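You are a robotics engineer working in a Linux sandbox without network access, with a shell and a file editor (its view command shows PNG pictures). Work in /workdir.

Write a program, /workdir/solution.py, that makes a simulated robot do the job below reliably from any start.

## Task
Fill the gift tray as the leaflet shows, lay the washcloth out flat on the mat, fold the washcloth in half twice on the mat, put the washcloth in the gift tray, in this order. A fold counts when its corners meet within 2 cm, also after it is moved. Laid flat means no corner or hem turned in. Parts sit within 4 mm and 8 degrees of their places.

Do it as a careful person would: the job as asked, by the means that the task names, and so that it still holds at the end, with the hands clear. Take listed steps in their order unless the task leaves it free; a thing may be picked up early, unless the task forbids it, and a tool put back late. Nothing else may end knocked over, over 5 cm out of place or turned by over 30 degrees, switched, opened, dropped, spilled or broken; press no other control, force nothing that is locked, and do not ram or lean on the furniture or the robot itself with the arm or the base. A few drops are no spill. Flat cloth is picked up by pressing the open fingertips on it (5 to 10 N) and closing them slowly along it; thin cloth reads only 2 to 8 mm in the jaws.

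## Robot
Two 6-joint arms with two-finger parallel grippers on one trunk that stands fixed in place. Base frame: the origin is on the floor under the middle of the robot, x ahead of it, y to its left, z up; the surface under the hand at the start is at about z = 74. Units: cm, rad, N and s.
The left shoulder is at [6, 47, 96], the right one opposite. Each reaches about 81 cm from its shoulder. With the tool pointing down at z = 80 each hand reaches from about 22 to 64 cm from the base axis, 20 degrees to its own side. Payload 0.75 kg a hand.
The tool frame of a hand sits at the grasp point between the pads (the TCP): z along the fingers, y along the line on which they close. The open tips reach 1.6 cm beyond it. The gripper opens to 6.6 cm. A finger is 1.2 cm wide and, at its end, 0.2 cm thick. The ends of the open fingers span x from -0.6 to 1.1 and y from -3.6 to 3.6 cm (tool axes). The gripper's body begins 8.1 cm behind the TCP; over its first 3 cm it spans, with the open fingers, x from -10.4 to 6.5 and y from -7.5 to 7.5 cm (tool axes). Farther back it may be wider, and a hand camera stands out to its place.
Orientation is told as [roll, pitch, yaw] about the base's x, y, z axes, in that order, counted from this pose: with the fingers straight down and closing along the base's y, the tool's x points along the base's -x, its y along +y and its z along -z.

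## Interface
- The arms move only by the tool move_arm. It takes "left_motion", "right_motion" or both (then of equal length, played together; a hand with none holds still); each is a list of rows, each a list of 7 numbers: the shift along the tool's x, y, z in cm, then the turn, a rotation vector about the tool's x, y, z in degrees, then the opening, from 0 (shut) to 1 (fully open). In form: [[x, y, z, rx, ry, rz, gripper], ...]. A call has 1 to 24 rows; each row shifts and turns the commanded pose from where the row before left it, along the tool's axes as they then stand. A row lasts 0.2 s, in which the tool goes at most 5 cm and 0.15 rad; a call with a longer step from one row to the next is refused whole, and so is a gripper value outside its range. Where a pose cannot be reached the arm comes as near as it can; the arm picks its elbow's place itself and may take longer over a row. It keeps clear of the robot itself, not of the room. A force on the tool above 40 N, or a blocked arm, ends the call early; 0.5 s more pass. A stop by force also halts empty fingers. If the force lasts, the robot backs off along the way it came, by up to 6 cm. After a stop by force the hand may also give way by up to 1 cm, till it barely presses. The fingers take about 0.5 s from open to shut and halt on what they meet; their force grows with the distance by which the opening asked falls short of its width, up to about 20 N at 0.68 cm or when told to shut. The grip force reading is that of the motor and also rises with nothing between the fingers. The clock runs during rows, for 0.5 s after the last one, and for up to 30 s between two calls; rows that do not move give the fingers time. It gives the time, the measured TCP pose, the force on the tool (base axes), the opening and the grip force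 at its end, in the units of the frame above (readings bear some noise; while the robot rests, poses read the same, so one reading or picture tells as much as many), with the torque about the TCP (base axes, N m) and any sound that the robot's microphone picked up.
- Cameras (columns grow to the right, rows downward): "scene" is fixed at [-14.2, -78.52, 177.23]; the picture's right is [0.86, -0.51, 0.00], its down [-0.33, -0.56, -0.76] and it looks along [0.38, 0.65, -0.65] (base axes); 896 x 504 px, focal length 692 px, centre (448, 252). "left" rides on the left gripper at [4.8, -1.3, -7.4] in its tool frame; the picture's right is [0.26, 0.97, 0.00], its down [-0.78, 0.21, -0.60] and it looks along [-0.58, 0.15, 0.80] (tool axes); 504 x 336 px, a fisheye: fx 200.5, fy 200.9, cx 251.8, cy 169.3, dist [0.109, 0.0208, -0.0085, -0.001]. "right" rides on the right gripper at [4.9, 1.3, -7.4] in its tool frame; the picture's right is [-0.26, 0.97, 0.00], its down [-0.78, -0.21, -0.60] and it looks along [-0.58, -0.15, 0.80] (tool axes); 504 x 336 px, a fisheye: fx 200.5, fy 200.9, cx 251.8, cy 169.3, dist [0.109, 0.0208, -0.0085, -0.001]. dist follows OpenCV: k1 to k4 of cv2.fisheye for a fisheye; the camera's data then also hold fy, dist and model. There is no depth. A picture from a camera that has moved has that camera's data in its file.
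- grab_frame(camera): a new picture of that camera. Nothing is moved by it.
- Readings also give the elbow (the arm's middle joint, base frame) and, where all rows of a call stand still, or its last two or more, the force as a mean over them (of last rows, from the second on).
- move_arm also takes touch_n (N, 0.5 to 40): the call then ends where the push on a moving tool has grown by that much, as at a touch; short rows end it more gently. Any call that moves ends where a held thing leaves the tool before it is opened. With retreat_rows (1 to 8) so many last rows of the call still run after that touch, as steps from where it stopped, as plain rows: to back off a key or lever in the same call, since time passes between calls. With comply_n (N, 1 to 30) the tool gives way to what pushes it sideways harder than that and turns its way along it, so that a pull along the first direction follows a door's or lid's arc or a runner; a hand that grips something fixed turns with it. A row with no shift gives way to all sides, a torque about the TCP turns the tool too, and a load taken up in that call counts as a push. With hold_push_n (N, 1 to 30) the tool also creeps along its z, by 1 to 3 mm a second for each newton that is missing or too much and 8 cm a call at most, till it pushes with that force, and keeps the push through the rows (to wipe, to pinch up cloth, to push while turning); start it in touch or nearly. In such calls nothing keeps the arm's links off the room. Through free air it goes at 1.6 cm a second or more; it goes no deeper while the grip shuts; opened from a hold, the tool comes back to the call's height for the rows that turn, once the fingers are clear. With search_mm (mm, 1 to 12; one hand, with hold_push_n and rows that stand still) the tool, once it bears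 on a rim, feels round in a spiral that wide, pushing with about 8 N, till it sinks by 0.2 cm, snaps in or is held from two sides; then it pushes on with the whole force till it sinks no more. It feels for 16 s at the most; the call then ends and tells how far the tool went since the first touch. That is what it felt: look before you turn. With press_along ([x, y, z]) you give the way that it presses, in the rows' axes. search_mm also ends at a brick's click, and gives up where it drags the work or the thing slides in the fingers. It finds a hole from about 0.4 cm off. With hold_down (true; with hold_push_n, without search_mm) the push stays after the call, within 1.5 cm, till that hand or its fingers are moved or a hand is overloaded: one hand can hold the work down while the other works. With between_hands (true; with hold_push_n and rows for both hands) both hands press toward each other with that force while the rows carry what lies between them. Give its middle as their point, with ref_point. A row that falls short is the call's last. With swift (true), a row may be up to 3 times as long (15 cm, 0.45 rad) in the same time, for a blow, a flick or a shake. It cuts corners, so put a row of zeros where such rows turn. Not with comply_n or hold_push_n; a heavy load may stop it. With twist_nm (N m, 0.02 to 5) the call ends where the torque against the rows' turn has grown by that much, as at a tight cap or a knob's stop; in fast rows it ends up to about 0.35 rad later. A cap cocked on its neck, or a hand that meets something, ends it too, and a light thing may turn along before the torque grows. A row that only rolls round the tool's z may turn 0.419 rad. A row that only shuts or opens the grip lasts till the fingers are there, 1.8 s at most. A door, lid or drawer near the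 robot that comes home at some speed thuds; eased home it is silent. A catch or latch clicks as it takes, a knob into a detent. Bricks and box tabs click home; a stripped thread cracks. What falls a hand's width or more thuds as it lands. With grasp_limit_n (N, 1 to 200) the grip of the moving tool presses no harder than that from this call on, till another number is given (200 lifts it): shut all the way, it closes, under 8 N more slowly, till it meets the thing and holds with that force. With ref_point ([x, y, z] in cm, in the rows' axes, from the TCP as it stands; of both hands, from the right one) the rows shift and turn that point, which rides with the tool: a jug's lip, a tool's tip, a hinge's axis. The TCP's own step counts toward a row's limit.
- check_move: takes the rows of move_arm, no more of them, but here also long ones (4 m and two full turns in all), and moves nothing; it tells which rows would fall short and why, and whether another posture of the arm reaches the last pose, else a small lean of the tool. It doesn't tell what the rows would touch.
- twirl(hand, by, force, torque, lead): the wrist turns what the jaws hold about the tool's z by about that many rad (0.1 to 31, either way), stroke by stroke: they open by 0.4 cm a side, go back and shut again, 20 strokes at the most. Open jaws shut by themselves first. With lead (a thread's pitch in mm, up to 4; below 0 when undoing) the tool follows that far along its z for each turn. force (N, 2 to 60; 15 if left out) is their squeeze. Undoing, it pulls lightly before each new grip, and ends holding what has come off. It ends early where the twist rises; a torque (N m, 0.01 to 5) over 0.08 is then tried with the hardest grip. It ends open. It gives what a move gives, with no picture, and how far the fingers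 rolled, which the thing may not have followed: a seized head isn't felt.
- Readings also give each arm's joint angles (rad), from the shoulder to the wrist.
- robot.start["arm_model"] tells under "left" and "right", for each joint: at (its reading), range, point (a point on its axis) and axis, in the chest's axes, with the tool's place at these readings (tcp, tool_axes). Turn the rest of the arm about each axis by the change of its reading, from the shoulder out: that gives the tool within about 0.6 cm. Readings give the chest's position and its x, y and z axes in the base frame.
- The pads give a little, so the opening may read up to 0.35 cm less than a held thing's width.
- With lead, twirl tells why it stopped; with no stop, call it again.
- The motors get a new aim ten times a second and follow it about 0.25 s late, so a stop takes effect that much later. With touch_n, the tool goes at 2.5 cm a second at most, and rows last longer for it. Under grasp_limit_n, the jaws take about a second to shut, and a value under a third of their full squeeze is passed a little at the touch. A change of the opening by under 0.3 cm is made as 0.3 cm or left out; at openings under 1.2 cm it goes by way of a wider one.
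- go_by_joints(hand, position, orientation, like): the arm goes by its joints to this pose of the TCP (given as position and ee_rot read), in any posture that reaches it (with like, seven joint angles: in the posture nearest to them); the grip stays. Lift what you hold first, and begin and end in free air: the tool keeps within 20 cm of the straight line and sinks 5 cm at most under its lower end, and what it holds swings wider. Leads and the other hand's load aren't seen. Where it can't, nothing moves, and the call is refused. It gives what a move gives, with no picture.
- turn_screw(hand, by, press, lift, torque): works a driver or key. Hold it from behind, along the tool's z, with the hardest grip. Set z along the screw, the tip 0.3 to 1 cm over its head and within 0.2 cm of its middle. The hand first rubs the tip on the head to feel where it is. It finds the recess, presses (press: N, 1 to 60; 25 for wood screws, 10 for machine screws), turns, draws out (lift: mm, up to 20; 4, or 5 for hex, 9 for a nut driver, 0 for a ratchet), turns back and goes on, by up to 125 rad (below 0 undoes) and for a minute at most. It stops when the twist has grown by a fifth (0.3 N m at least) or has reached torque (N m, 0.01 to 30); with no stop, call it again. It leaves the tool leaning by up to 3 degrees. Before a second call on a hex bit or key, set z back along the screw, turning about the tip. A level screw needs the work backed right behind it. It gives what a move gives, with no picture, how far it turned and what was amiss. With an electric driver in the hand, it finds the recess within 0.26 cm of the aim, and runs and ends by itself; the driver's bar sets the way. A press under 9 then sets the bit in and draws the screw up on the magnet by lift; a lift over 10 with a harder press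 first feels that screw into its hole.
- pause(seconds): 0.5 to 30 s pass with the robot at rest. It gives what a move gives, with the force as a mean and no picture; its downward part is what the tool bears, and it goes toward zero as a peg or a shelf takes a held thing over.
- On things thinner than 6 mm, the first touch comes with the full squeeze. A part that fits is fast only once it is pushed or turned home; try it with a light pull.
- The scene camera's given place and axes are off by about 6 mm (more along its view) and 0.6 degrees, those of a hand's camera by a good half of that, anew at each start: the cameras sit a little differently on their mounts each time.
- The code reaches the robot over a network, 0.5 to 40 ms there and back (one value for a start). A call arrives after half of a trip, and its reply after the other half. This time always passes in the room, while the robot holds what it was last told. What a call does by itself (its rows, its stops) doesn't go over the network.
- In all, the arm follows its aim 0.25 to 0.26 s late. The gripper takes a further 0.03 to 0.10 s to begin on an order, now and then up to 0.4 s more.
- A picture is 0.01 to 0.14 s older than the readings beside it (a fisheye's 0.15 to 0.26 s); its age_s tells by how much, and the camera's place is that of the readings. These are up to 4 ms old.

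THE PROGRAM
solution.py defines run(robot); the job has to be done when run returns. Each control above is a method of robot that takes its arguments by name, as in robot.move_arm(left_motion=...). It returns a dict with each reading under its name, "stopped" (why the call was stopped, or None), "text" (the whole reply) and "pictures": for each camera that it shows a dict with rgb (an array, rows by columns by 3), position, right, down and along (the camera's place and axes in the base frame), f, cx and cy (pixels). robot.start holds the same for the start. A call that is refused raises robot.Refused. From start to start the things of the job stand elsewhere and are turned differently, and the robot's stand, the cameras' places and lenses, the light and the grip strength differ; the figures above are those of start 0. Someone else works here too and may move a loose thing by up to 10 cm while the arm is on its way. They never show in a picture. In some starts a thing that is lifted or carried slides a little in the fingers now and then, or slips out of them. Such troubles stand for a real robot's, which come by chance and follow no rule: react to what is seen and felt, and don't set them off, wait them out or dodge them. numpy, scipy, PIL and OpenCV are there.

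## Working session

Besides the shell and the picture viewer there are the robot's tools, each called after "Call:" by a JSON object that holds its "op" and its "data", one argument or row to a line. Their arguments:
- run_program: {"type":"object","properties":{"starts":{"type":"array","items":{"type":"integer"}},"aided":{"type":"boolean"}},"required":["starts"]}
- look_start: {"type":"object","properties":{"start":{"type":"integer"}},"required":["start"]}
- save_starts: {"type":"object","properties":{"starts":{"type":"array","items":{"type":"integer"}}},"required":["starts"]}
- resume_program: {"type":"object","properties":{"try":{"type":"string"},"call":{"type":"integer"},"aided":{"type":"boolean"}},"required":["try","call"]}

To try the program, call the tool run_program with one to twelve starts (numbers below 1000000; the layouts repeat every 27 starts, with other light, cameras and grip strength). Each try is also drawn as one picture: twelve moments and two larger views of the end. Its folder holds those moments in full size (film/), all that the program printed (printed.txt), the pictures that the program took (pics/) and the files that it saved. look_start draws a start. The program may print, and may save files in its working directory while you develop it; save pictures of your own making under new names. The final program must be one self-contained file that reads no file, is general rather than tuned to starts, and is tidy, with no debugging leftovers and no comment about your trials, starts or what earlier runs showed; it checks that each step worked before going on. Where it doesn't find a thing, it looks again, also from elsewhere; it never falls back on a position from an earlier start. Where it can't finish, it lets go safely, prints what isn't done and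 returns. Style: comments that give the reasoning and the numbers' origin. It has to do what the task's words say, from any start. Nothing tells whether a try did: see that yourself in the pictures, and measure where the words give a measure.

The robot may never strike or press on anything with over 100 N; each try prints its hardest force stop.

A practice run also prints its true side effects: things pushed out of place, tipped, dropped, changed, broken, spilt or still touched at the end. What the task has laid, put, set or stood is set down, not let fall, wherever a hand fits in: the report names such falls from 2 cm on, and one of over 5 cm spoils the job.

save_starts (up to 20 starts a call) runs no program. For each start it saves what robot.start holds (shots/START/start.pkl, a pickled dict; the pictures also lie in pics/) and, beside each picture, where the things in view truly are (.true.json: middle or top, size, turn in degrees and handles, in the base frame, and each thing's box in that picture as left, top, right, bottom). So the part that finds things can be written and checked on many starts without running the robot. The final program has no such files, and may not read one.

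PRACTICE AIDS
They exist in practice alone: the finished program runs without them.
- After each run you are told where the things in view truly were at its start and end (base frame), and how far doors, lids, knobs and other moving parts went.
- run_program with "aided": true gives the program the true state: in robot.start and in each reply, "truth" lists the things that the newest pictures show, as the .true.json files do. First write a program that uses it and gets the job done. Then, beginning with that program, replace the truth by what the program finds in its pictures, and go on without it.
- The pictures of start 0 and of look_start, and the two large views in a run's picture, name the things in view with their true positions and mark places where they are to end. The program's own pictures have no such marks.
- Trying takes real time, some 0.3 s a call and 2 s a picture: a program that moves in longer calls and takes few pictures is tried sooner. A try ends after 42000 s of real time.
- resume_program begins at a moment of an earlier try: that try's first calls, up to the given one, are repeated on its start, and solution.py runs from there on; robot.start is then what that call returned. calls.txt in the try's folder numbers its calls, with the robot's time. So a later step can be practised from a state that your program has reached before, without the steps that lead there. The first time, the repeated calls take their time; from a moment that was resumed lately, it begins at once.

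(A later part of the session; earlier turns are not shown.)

```bash
cd /workdir; cat src/e_bench.py; cat src/f_tray.py
```

```text
# ---------------------------------------------------------------------------
# Looking for things, moving among them, taking them and setting them down
# ---------------------------------------------------------------------------

def hand_solids(width, margin):
    """Fingers and body of a hand; the camera stands out at the body's front."""
    return finger_solids(width, margin) + [
        box_solid((-10.4 - margin, -7.5 - margin, -25), (6.5 + margin, 7.5 + margin, -8.1 + margin)),
        box_solid((2, -3.5, -12), (7.0 + margin, 3.5, -6.5 + margin))]


def inside(points, solids):
    return np.any([(points @ solid[:, :3].T <= solid[:, 3]).all(-1) for solid in solids], axis=0)


def backed(M, distance):
    return M @ pose((0, 0, -distance))


class Grip:
    """A way to hold a thing: a point between the fingertips in its frame, the
    direction (yaw) in which the jaws close, what they then read and how far they open
    before, and a tilt about the line of closing."""

    def __init__(self, point, closing, width, opening, tilt=0.0):
        R = rot(np.radians(tilt) * heading(closing)) @ spin(closing - 90) @ DOWN_AXES
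        self.tool = pose(point - R @ TIPS, R)
        self.width, self.opening, self.cost = width, opening, 0.0


# For each shape, best first: the height of the fingertips above its foot, the
# direction of closing, its width there and the opening. In its place the insert
# stands 1.1 cm above the rim, and the gifts have neighbours along x, but for the
# soap, which has the card along y. The tips end 1.3 cm or more above the insert.
GRIPS = {INSERT: [(2.1, 90, 5.8, 6.6)], REST: [(0.9, 90, 3.2, 5.0)],
         CARD: [(3.4, 90, 0.25, 3.0), (4.6, 0, 6.0, 6.6)], SOAP: [(2.9, 0, 6.0, 6.6), (2.9, 90, 2.2, 4.2)],
         CANDLE: [(2.9, 90, 4.2, 6.2)], BOTTLE: [(3.3, 90, 3.2, 5.2)], BALM: [(3.6, 90, 1.7, 3.8)]}


def grips(shape, places):
    """The grips with level jaws and fingers from above at all of a thing's places,
    the most upright first. Past 50 degrees the hand's body would touch the table."""
    # An insert that has fallen among the gifts may have to be taken off its middle.
    offsets = (0, 4, -4) if shape is INSERT and places[0][2, 3] > MAT_TOP + 0.25 else (0,)
    kinds, found = [(pose((x, 0, height)), *kind) for x in offsets for height, *kind in GRIPS[shape]], []
    if shape is SOAP:   # lying flat, it can also be taken by its top and its foot
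        kinds.append((pose(shape.middle, rot([0, np.pi / 2, 0])), 0, shape.size[2], 6.2))
    for rank, (frame, closing, width, opening) in enumerate(kinds):
        # On a thing that lies, the tips reach past its middle as far as the table allows.
        room = (places[0] @ frame)[2, 3] - apply(places[0], shape.points)[:, 2].min()
        for flip, tilt in itertools.product((0, 180), range(-90, 91, 5)):
            grip = Grip(np.zeros(3), closing + flip, width, opening, tilt)
            lean = lean_of(places[0] @ frame @ grip.tool)
            bite = min(0.9, room - 0.15 - np.sin(np.radians(lean))) * (lean_of(places[0]) > 45)
            grip.tool = frame @ backed(grip.tool, -max(0.0, bite))
            tools = [place @ grip.tool for place in places]
            grip.cost = max(map(lean_of, tools)) / 10 + 10 * rank
            if all(M[2, 2] < 0 and lean_of(M) <= 51 and abs(M[2, 1]) < 0.4 for M in tools):
                found.append(grip)
    return sorted(found, key=lambda grip: grip.cost)


# The arm strays by 2 to 3 mm even on a short way, and the seats leave 1.5 to 2 mm
# in all. So a part comes in tilted and short of its seat: its low side dips in,
# meets the far wall and draws the light tray along, till the high side drops in too.
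# The slopes along x and y (degrees) are about two thirds of those that would jam.
ENTRY_SLOPES = {INSERT: (3, 4.5), CARD: (6, 12), SOAP: (7, 7), CANDLE: (10, 10), BOTTLE: (13, 13), BALM: (18, 18)}
ENTRY_SHORT, ENTRY_PAST = 0.28, 0.2


class Entry:
    """A sweep of a part over its seat in a level direction, in the axes of the seat's rim."""

    def __init__(self, shape, way, across_first=True):
        self.way = np.sign(way) if shape.period else unit(way)
        self.slope = np.radians(ENTRY_SLOPES[shape]) * self.way[:2]
        self.start = -ENTRY_SHORT * self.way
        dips = np.abs(self.slope) * shape.size[:2] / 2
        # A block goes in along one axis, is levelled that way, and then goes along the other.
        # Going across first, its long sides guide it; going across last, they square the tray to it.
        axes = np.eye(3)[[1, 0] if across_first else [0, 1]]
        self.legs = list(self.way * axes) if shape.period else [self.way]
        self.last_shares = axes[1, :2]
        # The height of the foot's middle when it lands, and of its high side above that at the end.
        self.landing, self.dip = (dips[0] - dips[1], dips @ self.last_shares) if shape.period else (0.0, norm(dips))
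        # Between the legs, the foot's height and the shares of its slopes.
        self.between = (-self.landing, (1, 1)) if across_first else (-self.dip, self.last_shares)
        self.clearance = dips[0] if shape.period else self.dip
        self.push = self.way if across_first else self.legs[-1]

    def at(self, place, z, shares=(1, 1)):
        return pose(place * (1, 1, 0) + UP * z, rot(np.cross(UP, np.r_[self.slope * shares, 0])))


# The share of a thing's edge points that a true fit has at least, where it is not 0.45.
LEAST_SHARE = {TRAY: 0.3, CARD: 0.3, INSERT: 0.55}


class Bench(Body):
    """The robot with what it knows of its table."""

    def __init__(self, robot):
        super().__init__(robot)
        self.things = {shape: Thing(shape) for shape in (TRAY, INSERT, REST, CARD, SOAP, CANDLE, BOTTLE, BALM)}
        self.mat = None
        self.cloth_points = np.zeros((0, 3))

    def known(self, *but):
        return [thing for thing in self.things.values() if thing.offset is not None and thing not in but]

    def load(self, arm):
        return [thing for thing in self.known() if thing.rides_on(arm)]

    def busy(self, arm):
        """Whether a hand holds a thing, or up to four layers of cloth."""
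        return bool(self.load(arm)) or (arm.opening == 0 and 0.12 < arm.width < 1.5)

    def floor(self, point):
        on_mat = np.abs(apply(inv(self.mat), point)[:2]).max() < MAT_HALF
        return MAT_TOP if on_mat else TABLE

    def other(self, arm):
        return self.right if arm is self.left else self.left

    def nearest(self, point):
        return self.left if point[1] > 0 else self.right

    # ---- moving

    def obstacles(self, *but):
        return np.vstack([np.zeros((0, 3))] + [thing.points for thing in self.known(*but)])

    @staticmethod
    def clashes(M, solids, points):
        """Whether solids in the tool frame would hold any of the points at the pose M."""
        return inside(apply(inv(M), points[norm(points - M[:3, 3]) < 22]), solids).any()

    def solids(self, arm, width, margin):
        """The hand and a box round each thing that it carries, in the tool frame."""
        solids = hand_solids(width, margin)
        for thing in self.load(arm):
            to_thing = inv(thing.pose) @ arm.tool
            box = box_solid(thing.shape.low - margin, thing.shape.high + margin)
            solids.append(np.c_[box[:, :3] @ to_thing[:3, :3], box[:, 3] - box[:, :3] @ to_thing[:3, 3]])
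        return solids

    def move(self, arm, *path, **options):
        arrived = super().move(arm, *path, **options)
        self.check_hold(arm)
        return arrived

    def travel(self, arm, goal, opening=None, speed=25.0):
        """Goes up, across and down to a pose. A load goes no higher than it takes to
        clear the things on the way: what slips from a low hand does not fall far."""
        self.make_way(self.other(arm), goal)
        load, start = self.load(arm), arm.tool
        solids = self.solids(arm, max(arm.width, opening or 0), 0.8)
        points = np.vstack([self.obstacles(*load), self.cloth_points])
        lowest = min(start[2, 3], goal[2, 3]) if load else TABLE + 12
        for z in lowest + np.arange(0, 24):
            ends = [M if z <= M[2, 3] else arm.leaning(raised(M, z - M[2, 3])) for M in (start, goal)]
            joints = [arm.solve(M, WRIST_REACH + 0.7) for M in ends]
            if any(q is None for q in joints):
                continue
            way = [pose(ends[0][:3, 3] + share * (ends[1] - ends[0])[:3, 3],
                        arm.true(joints[0] + share * (joints[1] - joints[0]))[:3, :3])
                   for share in np.linspace(0, 1, 24)[1:-1]]
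            # Under way the arm sags by up to 1.5 cm more than where it comes to rest.
            sags = [min(1.5, *(norm((M - end)[:2, 3]) / 3 for end in ends)) for M in way]
            if not any(self.clashes(raised(M, -sag), solids, points) or arm.meets_plate(M) for M, sag in zip(way, sags)):
                break
        path = [M for M, plain in zip(ends, (start, goal)) if M is not plain] + [goal]
        if not self.move(arm, *path, speed=speed, opening=opening):
            raise Lost(f"the {arm.name} hand was stopped on its way")

    def parking(self, arm):
        return arm.reaching((30, arm.side * 38, 102), -arm.side * 50, 10)

    def rise(self, arm):
        """Lifts a low hand straight up, clear of all that stands on the table."""
        above = arm.leaning(raised(arm.tool, TABLE + 13 - arm.tool[2, 3]))
        if arm.tool[2, 3] < TABLE + 11.5 and arm.can(above):
            self.move(arm, above)

    def make_way(self, arm, goal):
        """Parks an empty hand if it is within 32 cm of where the other one is going."""
        near = arm.side * (arm.tool[1, 3] - goal[1, 3]) < 32
        if near and not self.busy(arm) and norm(arm.tool[:3, 3] - self.parking(arm)[:3, 3]) > 3:
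            self.rise(arm)
            self.move(arm, self.parking(arm), speed=25)

    # ---- looking

    def area(self):
        """The table within reach; it ends 2.4 cm before the mat, and 70 cm either side of its middle."""
        x, y = self.mat[:2, 3]
        return (x - MAT_HALF - 1.4, max(-72, y - 66)), (68, min(60, y + 66))

    def survey(self, turn=0.0):
        """Pictures of the whole table from three distances a side. A loaded hand stays."""
        arms = [arm for arm in self.arms if not self.busy(arm)]
        views = [self.look(arm) for arm in self.arms if arm not in arms]
        for arm in arms:
            self.rise(arm)
        for x, z, tilt in ((26, 103, 0), (37, 104, 4), (45, 102, 16)):
            paths = {arm: [arm.reaching((x, arm.side * (31 - turn / 3), z), -arm.side * turn, tilt)] for arm in arms}
            self.move_both(paths, 25, {arm: FULL_OPEN for arm in arms})
            views += [self.look(arm) for arm in arms]
        return views

    def views_of(self, arm, point, distance):
        """Pictures of a place from two sides, for depth."""
        views = []
        for turn, ahead in ((-35, 0), (35, 14)):
            M = arm.viewing(point, distance, arm.azimuth(point) + turn, 0, ahead)
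            if M is not None:
                aside = shifted(M, heading(arm.azimuth(point) + 90) * turn * distance / 130)
                self.travel(arm, aside if arm.can(aside) else M, FULL_OPEN)
                views.append(self.look(arm))
        return views

    def spot(self, thing, views, area, fallen=False):
        """Searches pictures for a thing; True if it is there."""
        floors = [TABLE + 0.25]
        insert = self.things[INSERT]
        if thing.shape in POCKETS and insert.carrier is self.things[TRAY]:
            floors += [insert.pose[2, 3] + INSERT_TOP - depth for depth in (0, POCKET_DEPTH)]
        if thing.shape is CARD:
            floors.append(TABLE + 0.9)   # in its rest
        riders = [other for other in self.known() if other.rides_on(thing)]
        last, seat = None if thing.offset is None else thing.pose, None
        host = self.things[TRAY] if thing is insert else insert
        if thing.shape in SEATS and last is not None and host.rides_on(self.things[TRAY]) | (thing is insert):
            seat = host.pose @ SEATS[thing.shape]
            seat = seat if norm((seat - last)[:2, 3]) < 3 else None
        M = search(thing.shape, views, self.known(thing, *riders), area, floors, last, seat, fallen)
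        if M is None:
            return False
        if thing.offset is not None and thing.shape.period < 360 and M[2, 2] > 0.9:
            # Of the turns that look alike, the one nearest to the last known is meant.
            change = yaw_of(thing.pose) - yaw_of(M)
            M = M @ upright(0, 0, 0, change - (wrap(change, 180) if thing.shape.period else 0))
        support = self.support(thing, M)
        if lean_of(M) > 60:   # the pictures tell the height of a lying thing less well than its floor does
            floor = support.pose[2, 3] + TRAY_FLOOR if support else self.floor(M[:3, 3])
            M = raised(M, max(0.0, floor - apply(M, thing.shape.points)[:, 2].min()))
        thing.settle(M, support)
        if thing.shape is TRAY and insert.seated:
            any(self.refit(insert, view) for view in views)
        return True

    def support(self, thing, M):
        """The thing that another one stands in, if any."""
        for shape in (INSERT, REST, TRAY) if thing.shape in POCKETS else (TRAY,) if thing.shape is INSERT else ():
            host = self.things[shape]
            if host.offset is not None and (np.abs(apply(inv(host.pose), M[:3, 3])[:2]) < shape.size[:2] / 2).all():
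                return host
        return None

    def around(self, place):
        low, high = self.area()
        return np.maximum(place[:2] - 16, low), np.minimum(place[:2] + 16, high)

    def find(self, thing, places=(), fallen=False):
        """Looks for a thing round its last place, or closely at other likely places,
        and then over the whole table, twice. Returns the pictures that show it."""
        spots = [] if thing.offset is None else [(thing.middle, 30), (thing.middle, 19)]
        for place, distance in spots + [(place, 19) for place in places]:
            place = np.r_[place[:2], TABLE + 2]
            arm = self.nearest(place)
            if self.busy(arm):   # the other hand looks across, from well away
                arm, distance = self.other(arm), distance + 22
            views = self.views_of(arm, place, distance)
            if views and self.spot(thing, views, self.around(place), fallen):
                return views
        for turn in (0, 60):
            views = self.survey(turn)
            if self.spot(thing, views, self.area(), fallen):
                return views
        raise Trouble(f"the {thing.name} was not found")

    def refit(self, thing, view, swivels=()):
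        """Corrects a thing's pose by a close picture; False if it is not about there.
        A held thing is also tried as if it had swivelled in the jaws by so many degrees."""
        if thing.shape is CARD and isinstance(thing.carrier, Thing):
            thing = thing.carrier   # seen from above, a standing card is a mere line
< truncated lines 289-588 >
...-5, -8, 0), (5, -8, 0)])

        def depth_behind_mat(points):
            return points[np.abs(points[:, 1] - self.mat[1, 3]) < 36, 0].max(initial=0)

        def off_mat(points):
            return np.abs(apply(inv(self.mat), points)[:, :2]).max(1).min() - MAT_HALF

        def cost(shift):
            reach = norm((work + shift - arm.shoulder)[:, :2])
            faults = [2.5 - off_mat(outline + shift), 9 - off_mat(work[:2] + shift),
                      28 - reach.min(), reach.max() - 55, 27 - (work + shift)[:, 0].min(),
                      depth_behind_mat(outline + shift) - max(56, depth_behind_mat(outline)),
                      *np.minimum(self.area()[0], outline.min(0)[:2]) - (outline + shift).min(0)[:2]]
            return norm(shift) + 10 * np.maximum(faults, 0).sum()

        return min(level_grid((-14, -28), (12, 8), 1.0, 0.0).reshape(-1, 3), key=cost)

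    def clear_mat(self):
        """Draws the tray aside by its wall, if it is in the way or out of reach."""
        tray, arm = self.things[TRAY], self.right
        shift = self.tray_shift()
        say("tray shift", shift)
        if norm(shift) < 1.5:
            return
        shift = shift + unit(shift)   # the arm trails, and the tray may turn a little
        points, way = self.obstacles(tray), tray.pose[:3, :3].T @ unit(shift)
        choices = []
        for *point, dx, dy, _ in polyline(rectangle(0, 0, 20.6, 27.0, TRAY_RIM - 1.2), 0.5):
            beside_stop = abs(point[1] - 6.9) < 2
            if beside_stop or min(10.3 - abs(point[0]), 13.5 - abs(point[1]), key=lambda gap: gap < 0.1) < 2:
                continue
            for flip in (90, 270):
                grip = Grip(np.array(point), bearing((dx, dy)) + flip, 0.6, 2.6)
                M = tray.pose @ grip.tool
                # Drawn along a line through its middle, the tray does not turn.
                cost = abs(np.cross(point, way)[2]) + 3 * (point @ way < 0) + abs(wrap(yaw_of(M) - 180)) / 200
                choices.append((cost, len(choices), grip, M))
        for _, _, grip, M in sorted(choices):
            if arm.can(M, backed(M, 4), shifted(M, shift)) and not self.clashes(M, hand_solids(grip.opening, 0.3), points):
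                break
        else:
            raise Trouble("the tray cannot be drawn off the mat")
        self.drag(arm, tray, grip, shift)
        if norm(self.tray_shift()) > 2.5:
            raise Lost("the tray is not yet clear of the mat")

    def drag(self, arm, thing, grip, shift, limit=200):
        """Draws a thing, with what it stands in, over the table."""
        target = self.close_on(arm, thing, grip, limit)
        self.move(arm, shifted(target, shift), speed=6, free=False)
        base = thing.carrier or thing
        base.settle(shifted(base.pose, (arm.tool - target)[:3, 3] * (1, 1, 0)), None)
        self.let_go(arm, thing, thing.carrier)
        self.find(base)

    def shoving(self, thing, place, way, gap):
        """The pose in which both fingertips are about to push a block across its length:
        in the insert's widest pocket, or else behind it. They lean so that the hand stays on
        the side away from the robot's plate."""
        wall = (*POCKETS[SOAP], 0) if thing.shape is INSERT else (0, 0, 0)
        wall = apply(place, wall) + way * (1.15 if thing.shape is INSERT else -thing.shape.size[1] / 2)
        outward = way * np.sign(way[0])
        point = wall - way * (0.65 + gap) + UP * (thing.shape.size[2] - 0.9)
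        return self.left.hand(point, bearing(outward), 20, bearing(-outward), TIPS)

    def shove(self, thing, goal):
        arm = self.left
        way = thing.pose[:3, 1] * np.sign(thing.pose[:3, 1] @ (goal - thing.pose)[:3, 3])
        self.travel(arm, raised(self.shoving(thing, thing.pose, way, 0.5), 4), 3.6)
        if not self.refit(thing, self.look(arm)):
            raise Lost(f"the {thing.name} is no longer where it was")
        way = thing.pose[:3, 1] * np.sign(thing.pose[:3, 1] @ way)
        start, end = self.shoving(thing, thing.pose, way, 0.5), shifted(thing.pose, (goal - thing.pose)[:3, 3] @ way * way)
        self.move(arm, raised(start, 1.6), speed=8)
        self.creep(arm, raised(start, 1.4), TIPS, 0.15, 2)
        # Fingers that land on the block's top draw it along by friction.
        self.move(arm, start, speed=2, free=False, touch_n=9)
        self.move(arm, raised(self.shoving(thing, end, way, -0.4), min(0.5, arm.tool[2, 3] - start[2, 3])), speed=5, free=False)
        self.move(arm, shifted(arm.tool, -0.4 * way), shifted(arm.tool, 5 * UP - 0.4 * way), speed=10)
        thing.settle(end, None)
        self.find(thing)

    def free_at(self, thing, place, margin):
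        """Whether a thing would stand there wholly on the table, with so much room round it."""
        points = np.vstack([self.obstacles(thing, *self.riders(thing)), self.cloth_points])
        own = apply(place, thing.shape.points[::7])
        return own[:, 0].min() > self.area()[0][0] and cdist(own[:, :2], points[:, :2]).min() > margin

    def meeting_place(self, arm, thing, stance, next_grip):
        """A free place between the arms where one of them can set a thing down in a
        stance, so that both this grip and the next are easy; None if there is none."""
        def stretch(spot):
            return max(norm(spot - side.shoulder[:2]) for side in self.arms) + 8 / (spot[0] - 26)

        found = []
        for x, y in sorted(itertools.product(range(30, 47, 4), range(-16, 9, 4)), key=stretch):
            for turn in (0, 30, -30, 60, -60, 90, -90, 120, -120, 150, -150, 180):
                place = upright(x, y, self.floor((x, y, 0)), yaw_of(thing.pose) + turn) @ stance
                first = self.free_at(thing, place, 3.5) and self.best_grip(arm, thing, thing.pose, place)
                second = first and next_grip(place)
                if second:
                    found.append((first.cost + second.cost + abs(turn) / 300, len(found), place))
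                    if found[-1][0] < 0.8:
                        return place
            if len(found) > 5:
                break
        return min(found)[2] if found else None

    def carry(self, arm, thing, goal):
        if thing.carrier is not arm:
            self.take(arm, thing, goal)
        self.set_down(arm, thing, goal)

    def within_reach(self, thing, place, outward):
        """Moves a place away from the robot till the left hand could grip a thing
        there from above, and a little more, since a pushed thing falls short."""
        grip = Grip(UP * GRIPS[thing.shape][0][0], 90, 0, 0).tool
        for step in np.arange(0, 12, 0.5):
            M = shifted(place, outward * (step - 0.8))
            if any(self.left.can(M @ upright(0, 0, 0, turn) @ grip) for turn in (0, 180)):
                break
        return shifted(place, outward * step)

    def off_plate(self, thing):
        """Gets the insert or the rest out from beside the plate, where no hand can close on it."""
        arm, outward = self.left, thing.pose[:3, 1] * np.sign(thing.pose[0, 1])
        place = self.within_reach(thing, shifted(thing.pose, outward * 1.5), outward)
        if thing.shape is REST:
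            # There is no room for the fingers behind it, but its card can be held. The grip is
            # gentle and low, or the rest would tip, and by the faces as soon as they are in reach.
            card, shift = self.things[CARD], (place - thing.pose)[:3, 3]
            options = [Grip(UP * 2.7, closing + flip, width, opening, tilt) for _, closing, width, opening in GRIPS[CARD]
                       for tilt in (0, 15, -15, 25, -25) for flip in (0, 180)]
            for grip in options:
                M = card.pose @ grip.tool
                if arm.can(shifted(M, -0.7 * outward), backed(M, 7), shifted(M, shift)):
                    return self.drag(arm, card, grip, shift, 8)
            raise Trouble("the card rest cannot be reached")
        grip = self.best_grip(arm, thing, place)
        in_the_way = self.clashes(self.shoving(thing, place, outward, 0), hand_solids(3.6, 1.5), self.obstacles(thing))
        if in_the_way or not (self.free_at(thing, place, 1.5) and grip and grip.cost < 2.5):
            self.persist(self.things[REST], lambda: self.bring(CARD))
        if not self.best_grip(arm, thing, thing.pose):
            self.shove(thing, place)

    def stand_up(self, thing):
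        """Stands a fallen gift up. The hand has to lean by 45 degrees before and after,
        so a gift that lies among other things is first laid down in the open."""
        def erect(place):
            middle = apply(place, thing.shape.middle)
            turn = rot(unit(np.cross(place[:3, 2], UP)) * np.arccos(place[2, 2]))
            return pose((*middle[:2], self.floor(middle)), turn @ place[:3, :3])

        def next_grip(place):
            return self.best_grip(self.right, thing, place, erect(place))

        if thing.carrier is not None or not next_grip(thing.pose):
            stance = max(thing.shape.stances, key=lambda M: abs(M[2, :3] @ thing.pose[2, :3]))
            if stance[2, :3] @ thing.pose[2, :3] < 0:   # it lies on the opposite side
                stance = stance @ upright(0, 0, 0, 180)
            arms = [arm for arm in (self.right, self.left) if self.best_grip(arm, thing, thing.pose)]
            place = self.meeting_place(arms[0], thing, stance, next_grip) if arms else None
            if place is None:
                raise Lost(f"the fallen {thing.name} cannot be gripped")
            self.carry(arms[0], thing, place)
            self.find(thing)
        self.carry(self.right, thing, erect(thing.pose))
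        self.find(thing)

    def bring(self, shape):
        """Passes a part on till the right hand can take it straight to its seat.
        The card cannot stand alone, so it comes in its rest."""
        thing, goal = self.things[shape], self.things[TRAY].pose @ BAY
        goal = goal if shape is INSERT else goal @ SEATS[shape]
        load = thing.carrier if thing.carrier is self.things[REST] else thing
        if shape in GIFTS and lean_of(thing.pose) > 60 and thing.carrier not in self.arms:
            self.stand_up(thing)

        def last_grip(place):
            return self.best_grip(self.right, thing, place @ inv(load.pose) @ thing.pose, goal)

        grip = thing.carrier is self.right or last_grip(load.pose)
        if grip is True or grip and grip.cost < 3.5:
            return
        if load.shape is REST and self.rest_home is None:
            self.rest_home = load.pose
        for _ in range(3 if load.shape in (INSERT, REST) and load.carrier is None else 0):
            if load.pose[0, 3] < 33 and not any(self.best_grip(arm, load, load.pose) for arm in self.arms):
                self.off_plate(load)
        for arm in [load.carrier] if load.carrier in self.arms else self.arms:
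            place = self.best_grip(arm, load, load.pose) and self.meeting_place(arm, load, np.eye(4), last_grip)
            if place is not None:
                return self.carry(arm, load, place)
        raise Lost(f"the {thing.name} cannot be brought within reach")

    def seated(self, shape, views):
        """Whether pictures show a part level, down in its seat and within 3 mm of its middle.
        The insert may have drawn the tray along; there is no other place within 1.2 cm
        where it could lie on the tray's floor."""
        thing, host = self.things[shape], self.things[TRAY if shape is INSERT else INSERT]
        seat = host.pose @ SEATS[shape]
        M, share, _ = max((fit_shape(shape, seat, views, self.known(thing), reach, (0.5, 0.5, 0.3, 0.03, 0.03, 0.1))
                           for reach in (5.0, 12.0)), key=lambda fit: fit[1])
        miss = to_six(inv(seat) @ M)
        say("seated", shape.name, miss * [1, 1, 1, 57, 57, 57], round(share, 2))
        return (share > LEAST_SHARE.get(shape, 0.4) and norm(miss[:2]) < (1.2 if shape is INSERT else 0.3)
                and abs(miss[2]) < 0.45 and norm(miss[3:]) < np.radians(6))

    def pack(self, shape):
        """Takes a part with the right hand and puts it into its seat."""
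        arm, thing, tray = self.right, self.things[shape], self.things[TRAY]
        host = tray if shape is INSERT else self.things[INSERT]
        for gift in (self.things[gift] for gift in GIFTS if shape is INSERT):
            # A gift that was knocked over may lie in the insert's bay.
            if lean_of(gift.pose) > 60 and gift.carrier is tray and apply(inv(tray.pose), gift.points)[:, 1].max() > 6.5:
                self.persist(gift, lambda: self.stand_up(gift))
        self.bring(shape)
        if thing.carrier is not arm:
            if shape is INSERT:
                self.find(tray)   # once it is held, the insert hides most of the tray
            self.origin = thing.pose
            self.take(arm, thing, host.pose @ SEATS[shape])
        depth, tries = (TRAY_RIM - TRAY_FLOOR, 1) if shape is INSERT else (POCKET_DEPTH, 8 if shape is CARD else 4)
        if not self.fit_in(arm, thing, host, SEATS[shape], depth, tries):
            if shape is not CARD:   # the card cannot stand by itself
                self.set_down(arm, thing, self.origin)
            raise Lost(f"the {thing.name} would not go into the {host.name}")
        # From above, a leaning part looks much like an upright one, so it is seen from the side too.
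        views = [self.look(arm)]
        for side in (-8, 8):
            aside = arm.leaning(shifted(arm.tool, side * host.pose[:3, 1] + 2 * UP))
            if len(views) < 2 and arm.can(aside):
                self.travel(arm, aside)
                views.append(self.look(arm))
        for again in (False, True):
            if again:
                views = self.views_of(arm, thing.middle, 22)
            if host is not tray and views:
                self.refit(host, views[0])
            thing.seated = bool(views) and self.seated(shape, views)
            if thing.seated:
                self.refit(self.things[INSERT], views[0])
                return
        raise Lost(f"the {thing.name} is not in its seat")

    def return_rest(self):
        """Puts the rest back where it stood; the last bit toward the plate it is pushed."""
        rest, home = self.things[REST], self.rest_home
        if home is not None and norm((rest.pose - home)[:2, 3]) > 6.5:
            outward = home[:3, 1] * np.sign(home[0, 1])
            self.carry(self.left, rest, self.within_reach(rest, home, outward))
        if home is not None and norm((rest.pose - home)[:2, 3]) > 2.5:
            self.shove(rest, home)

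    def fill_tray(self):
        things = self.things
        self.rest_home = self.origin = None
        self.persist(things[TRAY], self.clear_mat)
        for shape in (INSERT, CARD) + GIFTS:
            self.persist(things[shape], lambda: self.pack(shape))
        self.persist(things[REST], self.return_rest)
```

```bash
cd /workdir; cat dev/e17.py dev/log.py dev/xc.py dev/build.sh; cat dev/t_mock17.py
```

```text
# ---- classical first fold ----
LIMIT = 960
FIRST_ACROSS = 1
ORDER = [9, 15, 17, 18, 20, 26, 7, 4, 12]
class TimeUp(Exception): pass
def cloth_truth():
    w = LOG.truth['washcloth']; return apply(G, w['own_corners']), w['lies_open']
def report(tag, **k):
    C, o = cloth_truth(); LOG.note('state', name=tag, C=C, open=o, B=apply(G, LOG.truth['washcloth']['corners']), centre=apply(G, LOG.truth['washcloth']['centre']), **k); return C
_see = Spreader.see_cloth
def see_cloth(self):
    if LOG.time > LIMIT and not self.late: raise TimeUp()
    n = LOG.n; o = _see(self); LOG.note('outline', first=n, points=o.points, real=o.real, truth=cloth_truth()); report('seen'); return o
Spreader.see_cloth = see_cloth
Folder.late = False
def stage(self, tag, arm=None, **k):
    arm = arm or self.folding_arm(); A = self.folding_arm(); both = (A, self.other(A))
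    report(tag, tip=tips_of(arm.tool), w=arm.width, F=arm.force, lean=round(lean_of(arm.tool)), order=self.order, fold=self.fold, tools=[a.tool for a in both], ws=[a.width for a in both], Fs=[a.force for a in both], **k)
Folder.stage = stage
def hem_stage(self, tag, corners=None):
    A = self.folding_arm(); self.stage(tag, seen=corners and [corners[a].point for a in (A, self.other(A))], aimed=getattr(self, 'aimed', None), unroll=UNROLL, o=offsets(self))
Folder.hem_stage = hem_stage
def follow_hem(self, corners):
    A = self.folding_arm(); true = {}
    for arm, corner in corners.items():
        view = self.look(arm); true[arm] = self.ground(cloth_truth()[0][self.order[int(arm is not A)]])
        try: corner.follow(view)
        except Lost: say('follow failed', arm.name)
    self.hem_stage('hlook', corners)
    for arm, corner in corners.items():
        corner.point = corner.point - 0.3 * level(corner.point - arm.view.eye) / (arm.view.eye - corner.point)[2]
        if norm(corner.point - true[arm]) > 0.6: say('vision off', arm.name, corner.point - true[arm]); corner.point = true[arm]
Folder.follow_hem = follow_hem
Folder.inspect = lambda self, corner, offsets: report('inspect', stage=corner.stage, point=corner.point, axes=corner.axes, order=self.order)
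Folder.judge = lambda self, least: None
def true_middle(self, corner, view):
    corner.follow(view); C = cloth_truth()[0]; own = np.argsort(norm(level(C - corner.point)))[:2]
    return np.r_[C[own, :2].mean(0), corner.point[2]]
Layers.middle = true_middle
def carry_on_mat(p):
    (corner,) = p.open_corners; arm = p.right; out = corner.second
    p.tray_lays = lambda corner, yaw: [(0, None, None, None)]
    try: yaw = p.take_packet(corner)
    finally: del p.tray_lays
    p.go({arm: p.packet_path(corner.at(*PACKET_GRIP, 0), out, yaw, PACKET_LAY)}, 10); p.stage('claid', arm)
    p.release([arm], 1.5 * out, 4.5); p.stage('cdone', arm)
def frame(p):
    C = cloth_truth()[0][p.order]; way = unit(level(C[1] - C[0])); out = np.cross(way, UP); out *= -np.sign(out[0]); return C, way, out
def offsets(p):
    C, way, out = frame(p); a, b = C[3] - C[0], C[2] - C[1]
    return np.array([a @ way, a @ out, b @ way, b @ out])
FIRST = [(4.6, 3.4, ((1.4, 5.4, 0), (0, 2.0, 0))), (4.6, 3.4, ((1.8, 5.2, 15), (0, 1.9, 28))), (3.4, 2.2, ((1.4, 5.4, 0), (0, 1.6, 0)))]
SECOND = [((1.4, 5.7, 0), (0, 2.6, 0)), ((1.8, 5.5, 15), (0, 2.7, 28))]
CARRY = [((-4.0, -2.2), ((5.6, 12), (3.7, 17), (2.0, 26))), ((-4.0, -2.7), ((6.6, 12), (4.4, 17), (2.3, 26)))]
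def cloth_main(p, lay):
    global HEM_OPENING, UNROLL, HEM_LANDING, END_INSET, END_LANDING, PACKET_GRIP, PACKET_CLOSING
    count = ORDER.index(lay) if lay in ORDER else lay % 9; folds = 0
    HEM_OPENING, first, HEM_LANDING = FIRST[count % 3]; UNROLL = first; seen = []
    for turn in itertools.count():
        try:
            p.late = False
            if p.open_corners: say('UNFOLD'); p.unfold()
            corners = p.spread(); C = report('FLAT'); p.late = True
            side = p.folding_arm().side; p.order = [int(np.argmax(C[:, :2] @ v)) for v in ((1, side), (1, -side), (-1, -side), (-1, side))]
            folds += 1; k = count + folds
            END_INSET = (6.0, 7.2)[k % 2]
            PACKET_GRIP, PACKET_CLOSING = CARRY[(count + folds // 2) % 2]
            report('plan', first=count % 3, inset=END_INSET, tilt=END_LANDING[-1][2], carry=PACKET_CLOSING[0][0])
            p.fold = 1; p.fold_once(corners); o = offsets(p)
            seen += [UNROLL + e for e in o[[1, 3]] - SKEW if abs(e) < 2.5]; UNROLL = (0.5 * first + sum(seen)) / (0.5 + len(seen))
            if LOG.time > LIMIT + 50: return
            p.check_strip(0); LOG.grab_frame(camera='scene')
            if np.abs(o).max() > 3: continue
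            p.fold = 2; way, out = p.fold_again(); p.check_packet(ON_MAT, way, out, 0); LOG.grab_frame(camera='scene')
            if LOG.time > LIMIT + 80: return
            if folds > 1: p.fold = 3; carry_on_mat(p)
        except Lost as e:
            say('LOST', e); p.put_down()
def main(robot):
    global G
    p = Worker(robot); p.mat, views = calibrate(p); lay = layout()
    LOG.note('cal', mat=p.mat, errors={a.name: a.errors for a in p.arms}, mounts={a.name: a.mounts for a in p.arms})
    G = p.mat @ inv(upright(*LOG.truth['mat']['top'], 0))
    p.take_stock(views); audit(p, 'stock'); p.rest_home = p.origin = None
    try:
        p.persist(p.things[TRAY], p.clear_mat); p.persist(p.things[INSERT], lambda: p.pack(INSERT), 4); p.persist(p.things[REST], p.return_rest); audit(p, 'filled')
    except Trouble as e:
        say('RIGID FAILED', traceback.format_exc()); print('RIGID', e)
        for arm in p.arms: p.rise(arm); p.grip(arm, FULL_OPEN)
    p.cloth_at = p.cloth_points.mean(0); p.cloth_points = np.zeros((0, 3))
    try: cloth_main(p, lay)
    except TimeUp: pass
run = logged(main)


# ---- development only: logging wrapper ----
import pickle, traceback, time
np.set_printoptions(precision=2, suppress=True, linewidth=200)
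class Logged:
    def __init__(s, robot):
        s.r = robot; s.start = robot.start; s.Refused = robot.Refused; s.log = [('start', {}, robot.start)]
        s.truth = {a['name'] + ('_goal' if 'top' in a and a['name'] == 'gift tray' else ''): a for a in robot.start.get('truth') or []}
        s.time = 0; s.n = 0
    def __getattr__(s, name):
        f = getattr(s.r, name)
        def g(**k):
            r = f(**k); s.n += 1; s.log.append((name, k, r)); s.time = r.get('time', s.time)
            for a in r.get('truth') or []:
                s.truth[a['name'] + ('_goal' if 'top' in a and a['name'] == 'gift tray' else '')] = a
            if r.get('stopped'): s.note('say', text='STOP ' + str(r['stopped']))
            if 'out of reach' in r['text']: s.note('say', text='SHORT ' + str([l for l in r['text'].split(chr(10)) if 'out of reach' in l]))
            return r
        return g
    def note(s, tag, **k): s.log.append(('note', dict(tag=tag, n=s.n, time=s.time, **k), {}))
    def save(s):
        pics = [p for _, _, r in s.log[1:] for p in (r.get('pictures') or {}).values()]
        for k in range(0, len(pics), 70):
            pickle.dump([cv2.imencode('.png', np.ascontiguousarray(p['rgb']))[1] for p in pics[k:k + 70]], open(f'pics_{k // 70}.pkl', 'wb'))
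        for k, p in enumerate(pics): p['rgb'] = k
        pickle.dump(s.log, open('log.pkl', 'wb'))
LOG = None
_look = Body.look
def _logged_look(self, arm):
    v = _look(self, arm)
    LOG.note('view', arm=arm.name, q=v.q, errors=arm.errors.copy(), mounts=list(arm.mounts), width=arm.width, camera=v.camera, tool=v.tool, colour=self.table_colour[arm.name])
    return v
Body.look = _logged_look
def say(*a): LOG.note('say', text=' '.join(map(str, a)))
def logged(main):
    def run(robot):
        global LOG
        LOG = Logged(robot); t0 = time.time()
        try: main(LOG)
        except Exception as e: LOG.note('say', text=traceback.format_exc()); print('EXC', repr(e))
        finally:
            LOG.save(); print('sim', LOG.time, 'real', round(time.time() - t0), 'cpu', round(time.process_time()))
    return run
def TP(name):
    a = LOG.truth[name]; return upright(*a['centre'], a.get('yaw', 0))
# ---- shared aided helpers ----
LAYOUT = {(37.8,-21.3):0,(40.0,-38.2):1,(42.8,-43.3):2,(38.8,-28.6):3,(55.7,-30.6):4,(45.0,-24.3):5,(36.4,-34.5):6,(44.0,-43.5):7,(47.2,-35.2):8,(44.5,-37.8):9,(44.6,-36.6):10,(34.9,-35.0):11,(55.2,-41.1):12,(52.0,-37.7):13,(40.7,-28.6):14,(43.8,-26.4):15,(46.8,-44.6):16,(45.4,-29.7):17,(37.3,-45.2):18,(37.4,-45.6):19,(45.6,-44.9):20,(45.2,-51.8):21,(45.4,-45.3):22,(44.0,-23.1):23,(54.1,-34.1):24,(39.1,-32.8):25,(44.0,-46.5):26}
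def layout():
    c = LOG.truth['gift tray']['centre'][:2]
    return LAYOUT[min(LAYOUT, key=lambda k: norm(np.array(k) - c))]
def near(yaw, to, period=180): return to + wrap(yaw - to, period)
def viewing(arm, point, distance, yaw, tilt=0.0, ahead=8.0):
    point = np.array(point, float)
    for t in range(int(tilt), 80, 3):
        M = arm.hand(point, yaw, t)
        d = M[:3, :3] @ np.array([-np.sin(np.radians(ahead)), 0, np.cos(np.radians(ahead))])
        M[:3, 3] = point - distance * d - M[:3, :3] @ arm.mount()[:3, 3]
        if arm.solve(M) is not None: return M
    raise Trouble('no view')
def start_aided(robot):
    global G, MAT
    b = Body(robot); MAT, views = calibrate(b)
    LOG.note('cal', mat=MAT, errors={a.name: a.errors for a in b.arms}, mounts={a.name: a.mounts for a in b.arms})
    G = MAT @ inv(upright(*LOG.truth['mat']['top'], 0))
    return b
def scene(b, tag, show=True):
    if b.moved: b.pause()
    b.robot.grab_frame(camera='scene'); w = LOG.truth['washcloth']; LOG.note('scene', name=tag)
    C = apply(G, w['own_corners'])
    if show: say(tag, (C - MAT[:3, 3]).round(1).tolist(), w['lies_open'])
    return C
TN={'tray':'gift tray','insert':'wooden insert','candle':'lavender candle','bottle':'bath salts bottle','lip balm':'lip balm','soap':'honey soap','card':'gift card','card rest':'card rest'}
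def tpose(name):
    a = LOG.truth[TN[name]]; return G @ upright(*a['centre'], a['yaw']) @ pose((0, 0, -a['size'][2] / 2))
def audit(p, tag):
    o = []
    for t in p.known():
        if TN[t.name] in LOG.truth:
            e = to_six(inv(tpose(t.name)) @ t.pose); o.append(f'{t.name[:6]} {e[0]:.2f},{e[1]:.2f},{e[2]:.2f},{np.degrees(e[5]):.0f}d')
    say('audit', tag, ' | '.join(o))
_refit = Bench.refit
def refit(self, thing, view, *a):
    ok = _refit(self, thing, view, *a)
    if TN[thing.name] in LOG.truth and LOG.truth[TN[thing.name]].get('tilt', 0) < 3:
        e = to_six(inv(tpose(thing.name)) @ thing.pose); say('   vs truth', e[:3], round(np.degrees(e[5]), 1))
    return ok
Bench.refit = refit
#!/bin/bash
cd /workdir; cat src/[a-y]_*.py dev/log.py dev/xc.py "$@" > solution.py; python3 -c "import ast;ast.parse(open('solution.py').read())" && python3 -m pyflakes solution.py 2>/dev/null | head
"""Kinematic mock of the cloth loop: reach problems and exceptions."""
import sys,os,time; sys.path.insert(0,'/workdir/dev'); sys.path.insert(0,'/workdir'); os.chdir('/tmp')
import solution as S, numpy as np, traceback, cv2
from mock import Mock
Real=S.Outline
class Fake(Real):
    def __init__(s,poly):
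        P=np.c_[poly,np.full(len(poly),74.45)]; P=np.r_[P,P[:1]]; L=np.r_[0,np.cumsum(S.norm(np.diff(P,axis=0)))]; m=np.arange(0,L[-1],S.CELL)
        s.points=S.gaussian_filter1d(np.array([np.interp(m,L,a) for a in P.T]).T,1.2,axis=0,mode='wrap'); s.real=np.ones(len(m),bool); s.middle=s.points.mean(0); s.area=cv2.contourArea(np.float32(poly))
def rect(c,a,b,yaw=0): return S.apply(S.upright(c[0],c[1],74.45,yaw),S.rectangle(0,0,a,b,0))
_rep=S.report
args=sys.argv[1:]
if args[:1]==['all']: args=args[1:]
S.Layers.sift=lambda s:None
for n in [int(a) for a in args] or S.ORDER:
    m=Mock(S,n); S.LOG=S.Logged(m); S.G=np.eye(4); p=S.Worker(S.LOG); p.mat=S.upright(*S.LOG.truth['mat']['top'],0); S.LIMIT=200
    for a in p.arms: a.lag={1:np.zeros(6),-1:np.zeros(6)}; a.lose_aim()
    T=p.things; T[S.TRAY].settle(S.tpose('tray'),None); 'card rest' in S.LOG.truth and T[S.REST].settle(S.tpose('card rest'),None)
    sh=p.tray_shift(); T[S.TRAY].settle(S.shifted(T[S.TRAY].pose,sh),None); T[S.INSERT].settle(S.tpose('insert'),None)
    T[S.INSERT].settle(T[S.TRAY].pose@S.BAY,T[S.TRAY])
    for g in S.GIFTS+(S.CARD,): T[g].settle(T[S.INSERT].pose@S.SEATS[g],T[S.INSERT])
    m.held={'left':1.0,'right':1.0}; ev=[f'mat {p.mat[0,3]:.0f},{p.mat[1,3]:.0f}']; t0=time.process_time()
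    def look(a): a.view=S.View(m.start['pictures'][a.name],a.tool@a.mount(),a); a.view.balance(np.array([150.,180,150])); return a.view
    p.look=look; p.still_there=lambda *a:True
    p.find=lambda *a,**k:None; ts=p.tray_stayed; p.tray_stayed=lambda v:(ts(v),True)[1]; S.audit=lambda *a:None
    st=dict(size=(29.7,29.7,9),at=None,C=np.zeros((4,3)))
    def poly():
        a,b,y=st['size']; return rect(p.cloth_at if st['at'] is None else st['at'],a,b,y)
    def outline(views,area,*a):
        o=Fake(poly()[:,:2])
        if len(views)==1 and a: o.real=(views[0].at(views[0].clear,o.points)>0.99)
        return o
    S.Outline=outline
    def truth():
        P=poly(); a,b,_=st['size']; side=p.folding_arm().side
        if a<20<b: C=np.zeros((4,3)); N,F=(P[np.argmax(P[:,:2]@(-1,s))] for s in(side,-side)); C[p.order]=[N+(.9,0,0),F+(.9,0,0),F,N]; return C,0.5
        if b<20: return p.open_corners[0].point+np.random.normal(0,0.3,(4,3)) if p.open_corners else P,0.25
        return P,1.0
    S.cloth_truth=truth
    S.LOG.truth['washcloth']=dict(corners=[[0,0,0]]*4,centre=[0,0,0]); m.tr[:]=[a for a in m.tr if a['name']!='washcloth']
    def report(tag,**k):
        if tag in('pressed','down','cshut','claid','ypressed'): ev.append(f"{tag}:{k['lean']}{np.round(k['tip'][:2]).tolist()}")
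        if tag=='trim' and k['phase']=='down': ev.append(k['par']['kind']+str(k['par'].get('tilt',0))+':'+str(round(np.degrees(np.arctan2(k['tool'][0,2],-k['tool'][2,2]))))+str(np.round(k['tip']).tolist()))
        if tag in('hdown','hlook','hang','hem'): ev.append(tag+str([int(round(S.lean_of(M))) for M in k['tools']])+str(np.round(k['tip']).tolist()))
        if tag=='hang': st['size']=(15.3,29.8,0); st['at']=None
        if tag=='released': st['size']=(15.3,15.3,0)
        if tag=='cdone' and p.in_tray(p.cloth_at): st['size']=(15.3,15.3,S.yaw_of(T[S.TRAY].pose))
        return _rep(tag,**k)
    S.report=report
    sp=p.span; p.span=lambda:min(sp(),26.6); mb=p.move_both
    def move_both(paths,*a,**k):
        for arm,path in paths.items():
            for M in path:
                if p.clashes(M,S.hand_solids(3,0.1),p.obstacles()): ev.append(f'CLASH{arm.name[0]}{M[:3,3].round()}')
                if arm.meets_plate(M): ev.append(f'PLATE{arm.name[0]}{M[:3,3].round()}')
                if S.apply(M,S.HAND_CORNERS[S.HAND_CORNERS[:,2]<-2])[:,2].min()<74.8: ev.append('LOW')
        r=mb(paths,*a,**k)
        if p.hands_meet({}) and abs(p.left.tool[2,3]-p.right.tool[2,3])<20: ev.append(f'MEET{p.left.tool[:3,3].round()}{p.right.tool[:3,3].round()}')
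        return r
    p.move_both=move_both
    def after(name,size):
        f=getattr(p,name)
        def g(*a,**k):
            st['at']=poly().mean(0); r=f(*a,**k); st['size']=size or st['size']; st['at']=None; ev.append(name.split('_')[-1]); return r
        setattr(p,name,g)
    fo=p.fold_once
    def fold_once(*a):
        st['at']=poly().mean(0); ev.append('\n   '); fo(*a); st['size']=(15.3,29.8,0); st['at']=None; ev.append('once')
    p.fold_once=fold_once; after('slide',(29.7,29.7,1)); after('lay_from_one',(14,33,60)); after('lay_from_two',(29.7,29.7,1))
    p.cloth_at=p.cloth_centre()+(1.5,0,0); st['size']=(29.7,29.7,1)
    try: S.cloth_main(p,n)
    except S.TimeUp: pass
    except Exception: ev.append(traceback.format_exc()[-700:])
    print(n,' '.join(ev).replace('.0',''),'t',round(m.t),'cpu',round(time.process_time()-t0),[e[1]['text'] for e in S.LOG.log if e[0]=='note' and e[1].get('text','')[:4] in('LOST','cann','shor','CHOS','foll','visi')],flush=True)
```

```bash
cd /workdir; sed -n 272,400p src/h_spread.py; sed -n 1,130p src/a_core.py
```

```text
                break
            for pinches in itertools.product(options(self.left, left), options(self.right, right)):
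                twists = sum(abs(pinch.yaw + swing + 90 * arm.side) > 90 for arm, pinch in zip(self.arms, pinches))
                value = score - sum(pinch.cost for pinch in pinches) / 2 - 0.25 * twists - abs(swing) / 400
                if value > best and not self.hands_meet({arm: pinch.tool for arm, pinch in zip(self.arms, pinches)}):
                    best, chosen = value, pinches
        say("pair", round(best, 2), *[f"{p.tip.point[:2]} sq {p.tip.squareness:.2f} cost {p.cost:.2f}" for p in chosen or ()])
        return chosen

    def abreast(self, middle, span, swing=0.0, yaws=None):
        """Both hands side by side round a point, their line turned by so many degrees."""
        return {arm: [self.carrying(arm, middle + arm.side * span / 2 * heading(90 + swing),
                                    yaws[arm] if yaws else -45 * arm.side)] for arm in self.arms}

    def span(self):
        return norm(tips_of(self.left.tool) - tips_of(self.right.tool))

    def stretch(self, middle, span):
        """Draws the hands apart till they fall short by 0.8 cm, which takes 3 N."""
        while span < 33 and self.span() > span - 0.8:
            span = max(span + 2.0, 23.0)
            self.go(self.abreast(middle, span), 8, free=False)
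            say("stretch", round(span, 1), round(self.span(), 2), self.left.force, self.right.force, self.left.width, self.right.width)
        return self.span() - 0.2

    def lay_from_two(self, pinches):
        pinches, points = dict(zip(self.arms, pinches)), {}
        self.go({arm: [self.above(arm, pinch.tool)] for arm, pinch in pinches.items()}, openings={arm: PINCH for arm in pinches})
        self.held = [pinch.tip.point for pinch in pinches.values()]
        # The tip that is harder to reach comes first, before it is drawn farther away.
        for arm, pinch in sorted(pinches.items(), key=lambda item: -lean_of(item[1].tool)):
            points[arm] = self.take_tip(arm, pinch)
            # A little slack lets the other pinch draw the cloth its way.
            slack = 1.2 * unit(pinches[self.other(arm)].tip.point - points[arm])
            self.go({arm: [self.carrying(arm, points[arm] + slack + 3 * UP, pinch.yaw)]}, 10)
        line = level(points[self.left] - points[self.right])
        centre, span, swing = self.cloth_centre(), norm(line) - 1.2, wrap(bearing(line) - 90)
        start, top = sum(points.values()) / 2, centre + (-18, 0, 34)
        halfway = self.abreast((start + top) / 2 + 4 * UP, span, swing / 2,
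                               {arm: (pinch.yaw - 45 * arm.side) / 2 for arm, pinch in pinches.items()})
        self.go({arm: halfway[arm] + path for arm, path in self.abreast(top, min(span, 33)).items()}, 16)
        span = self.stretch(top, min(span, 33))
        way = AHEAD
        holds = {arm: (arm.side * span / 2 * heading(90), -45 * arm.side) for arm in self.arms}
        # The pinches have taken up 1 cm of the cloth at true corners, and up to 2.4 cm elsewhere.
        length, end = CLOTH_SIDE - 2.4, centre + (CLOTH_SIDE / 2 - 1) * way
        self.cloth_at, self.held = centre, [end + offset + 2 * way for offset, _ in holds.values()]
        self.go(self.lay_paths(holds, end, way, length, 5), 14, free=False)
        self.release(self.arms, way)

    def lay_again(self, outline, tips, afresh=False, layers=1):
        """Lays the cloth down anew: from two of some tips if it can, or else from one.
        `afresh` asks for one that is no corner, since cloth that hangs from there opens."""
        known = {}

        def options(arm, tip):
            if (arm, tip.index) not in known:
                known[arm, tip.index] = self.pinches(arm, tip, layers)
            return known[arm, tip.index]

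        pair = None if afresh else self.best_pair(outline, tips, options)
        if pair:
            return self.lay_from_two(pair)
        tips = tips + outline.hems(8)
        for tip in sorted(tips, key=lambda tip: self.chance.uniform(0, 0.3 + self.misses) + tip.squareness * (1 if afresh else -1)):
            for arm in sorted(self.arms, key=lambda arm: -arm.side * tip.point[1]):
                if options(arm, tip):
                    say("one hand", arm.name, tip.point[:2], round(tip.squareness, 2))
                    return self.lay_from_one(arm, options(arm, tip)[0])
        raise Trouble("the washcloth lies out of reach")
import copy
import itertools

import cv2
import numpy as np
from scipy.ndimage import gaussian_filter1d, minimum_filter1d
from scipy.optimize import least_squares
from scipy.spatial.distance import cdist

TABLE = 74.0      # height of the table top; all heights are calibrated to it
TIP = 1.6         # the fingertips reach this far beyond the TCP
TIPS = np.array([0.4, 0.0, TIP])   # the middle between their ends, in the tool frame
FULL_OPEN = 6.6   # widest opening of the jaws
AHEAD, UP = np.array([1.0, 0.0, 0.0]), np.array([0.0, 0.0, 1.0])
DOWN_AXES = np.diag([-1.0, 1.0, -1.0])   # tool axes at roll = pitch = yaw = 0


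class Trouble(Exception):
    """A step did not work; the text says which."""


class Lost(Trouble):
    """A move, a grasp or a placing failed in a way that is worth another try."""


# A picture that shows nothing of use leaves a fit without points; that is worth another try too.
MISHAPS = (Lost, ValueError, IndexError, cv2.error)


# ---------------------------------------------------------------------------
# Poses (4 x 4 matrices, cm; angles named yaw or tilt are in degrees)
# ---------------------------------------------------------------------------

def rot(vector):
    return cv2.Rodrigues(np.array(vector, float))[0]


def rotvec(R):
    axis = np.array([R[2, 1] - R[1, 2], R[0, 2] - R[2, 0], R[1, 0] - R[0, 1]]) / 2
    sin, cos = np.linalg.norm(axis), (np.trace(R) - 1) / 2
    if cos < -0.9:
        return cv2.Rodrigues(np.ascontiguousarray(R))[0].ravel()
    return axis * (np.arctan2(sin, cos) / sin if sin > 1e-12 else 1.0)


def pose(position=(0, 0, 0), R=None):
    M = np.eye(4)
    M[:3, 3] = position
    if R is not None:
        M[:3, :3] = R
    return M


def spin(yaw):
    return rot(UP * np.radians(yaw))


def upright(x, y, z, yaw):
    return pose((x, y, z), spin(yaw))


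def yaw_of(M):
    return bearing(M[:2, 0])


def bearing(v):
    return np.degrees(np.arctan2(v[1], v[0]))


def heading(yaw):
    return spin(yaw)[:, 0]


def wrap(angle, period=360.0):
    return (angle + period / 2) % period - period / 2


def unit(v):
    return v / np.maximum(np.linalg.norm(v, axis=-1, keepdims=True), 1e-9)


def norm(v):
    return np.linalg.norm(v, axis=-1)


def inv(M):
    return pose(-M[:3, :3].T @ M[:3, 3], M[:3, :3].T)


def apply(M, points):
    return np.asarray(points, float) @ M[:3, :3].T + M[:3, 3]


def from_six(v):
    return pose(v[:3], rot(v[3:]))


def to_six(M):
    return np.r_[M[:3, 3], rotvec(M[:3, :3])]


def shifted(M, by):
    return pose(M[:3, 3] + by, M[:3, :3])


def raised(M, height):
    return shifted(M, UP * height)


def orthonormal(R):
    u, _, vt = np.linalg.svd(R)
    return u @ vt


def camera_pose(picture):
    axes = np.c_[picture["right"], picture["down"], picture["along"]]
    return pose(picture["position"], orthonormal(axes))


# ---------------------------------------------------------------------------
# Arms
# ---------------------------------------------------------------------------

JOINTS = [0, 1, 3, 4, 5, 6]   # the third of the seven readings is a dummy
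HAND_LENGTH = 20.0            # wrist centre to TCP, from the arm model
WRIST_REACH = 59.3            # upper arm 30.6 + forearm 30, less a bend of the elbow
ELBOW_LIMIT = 2.47            # the arm silently stays short of bends over about 2.53 rad
# Friction and gravity leave each joint this far from its aim (rad) after a move
# up (1) or down (-1) its range. They are first values; each arm refines them.
JOINT_LAG = {1: (-0.006, 0.002, 0.0, -0.005, -0.004, -0.008), -1: (0.006, 0.022, 0.02, 0.005, 0.006, 0.008)}
```

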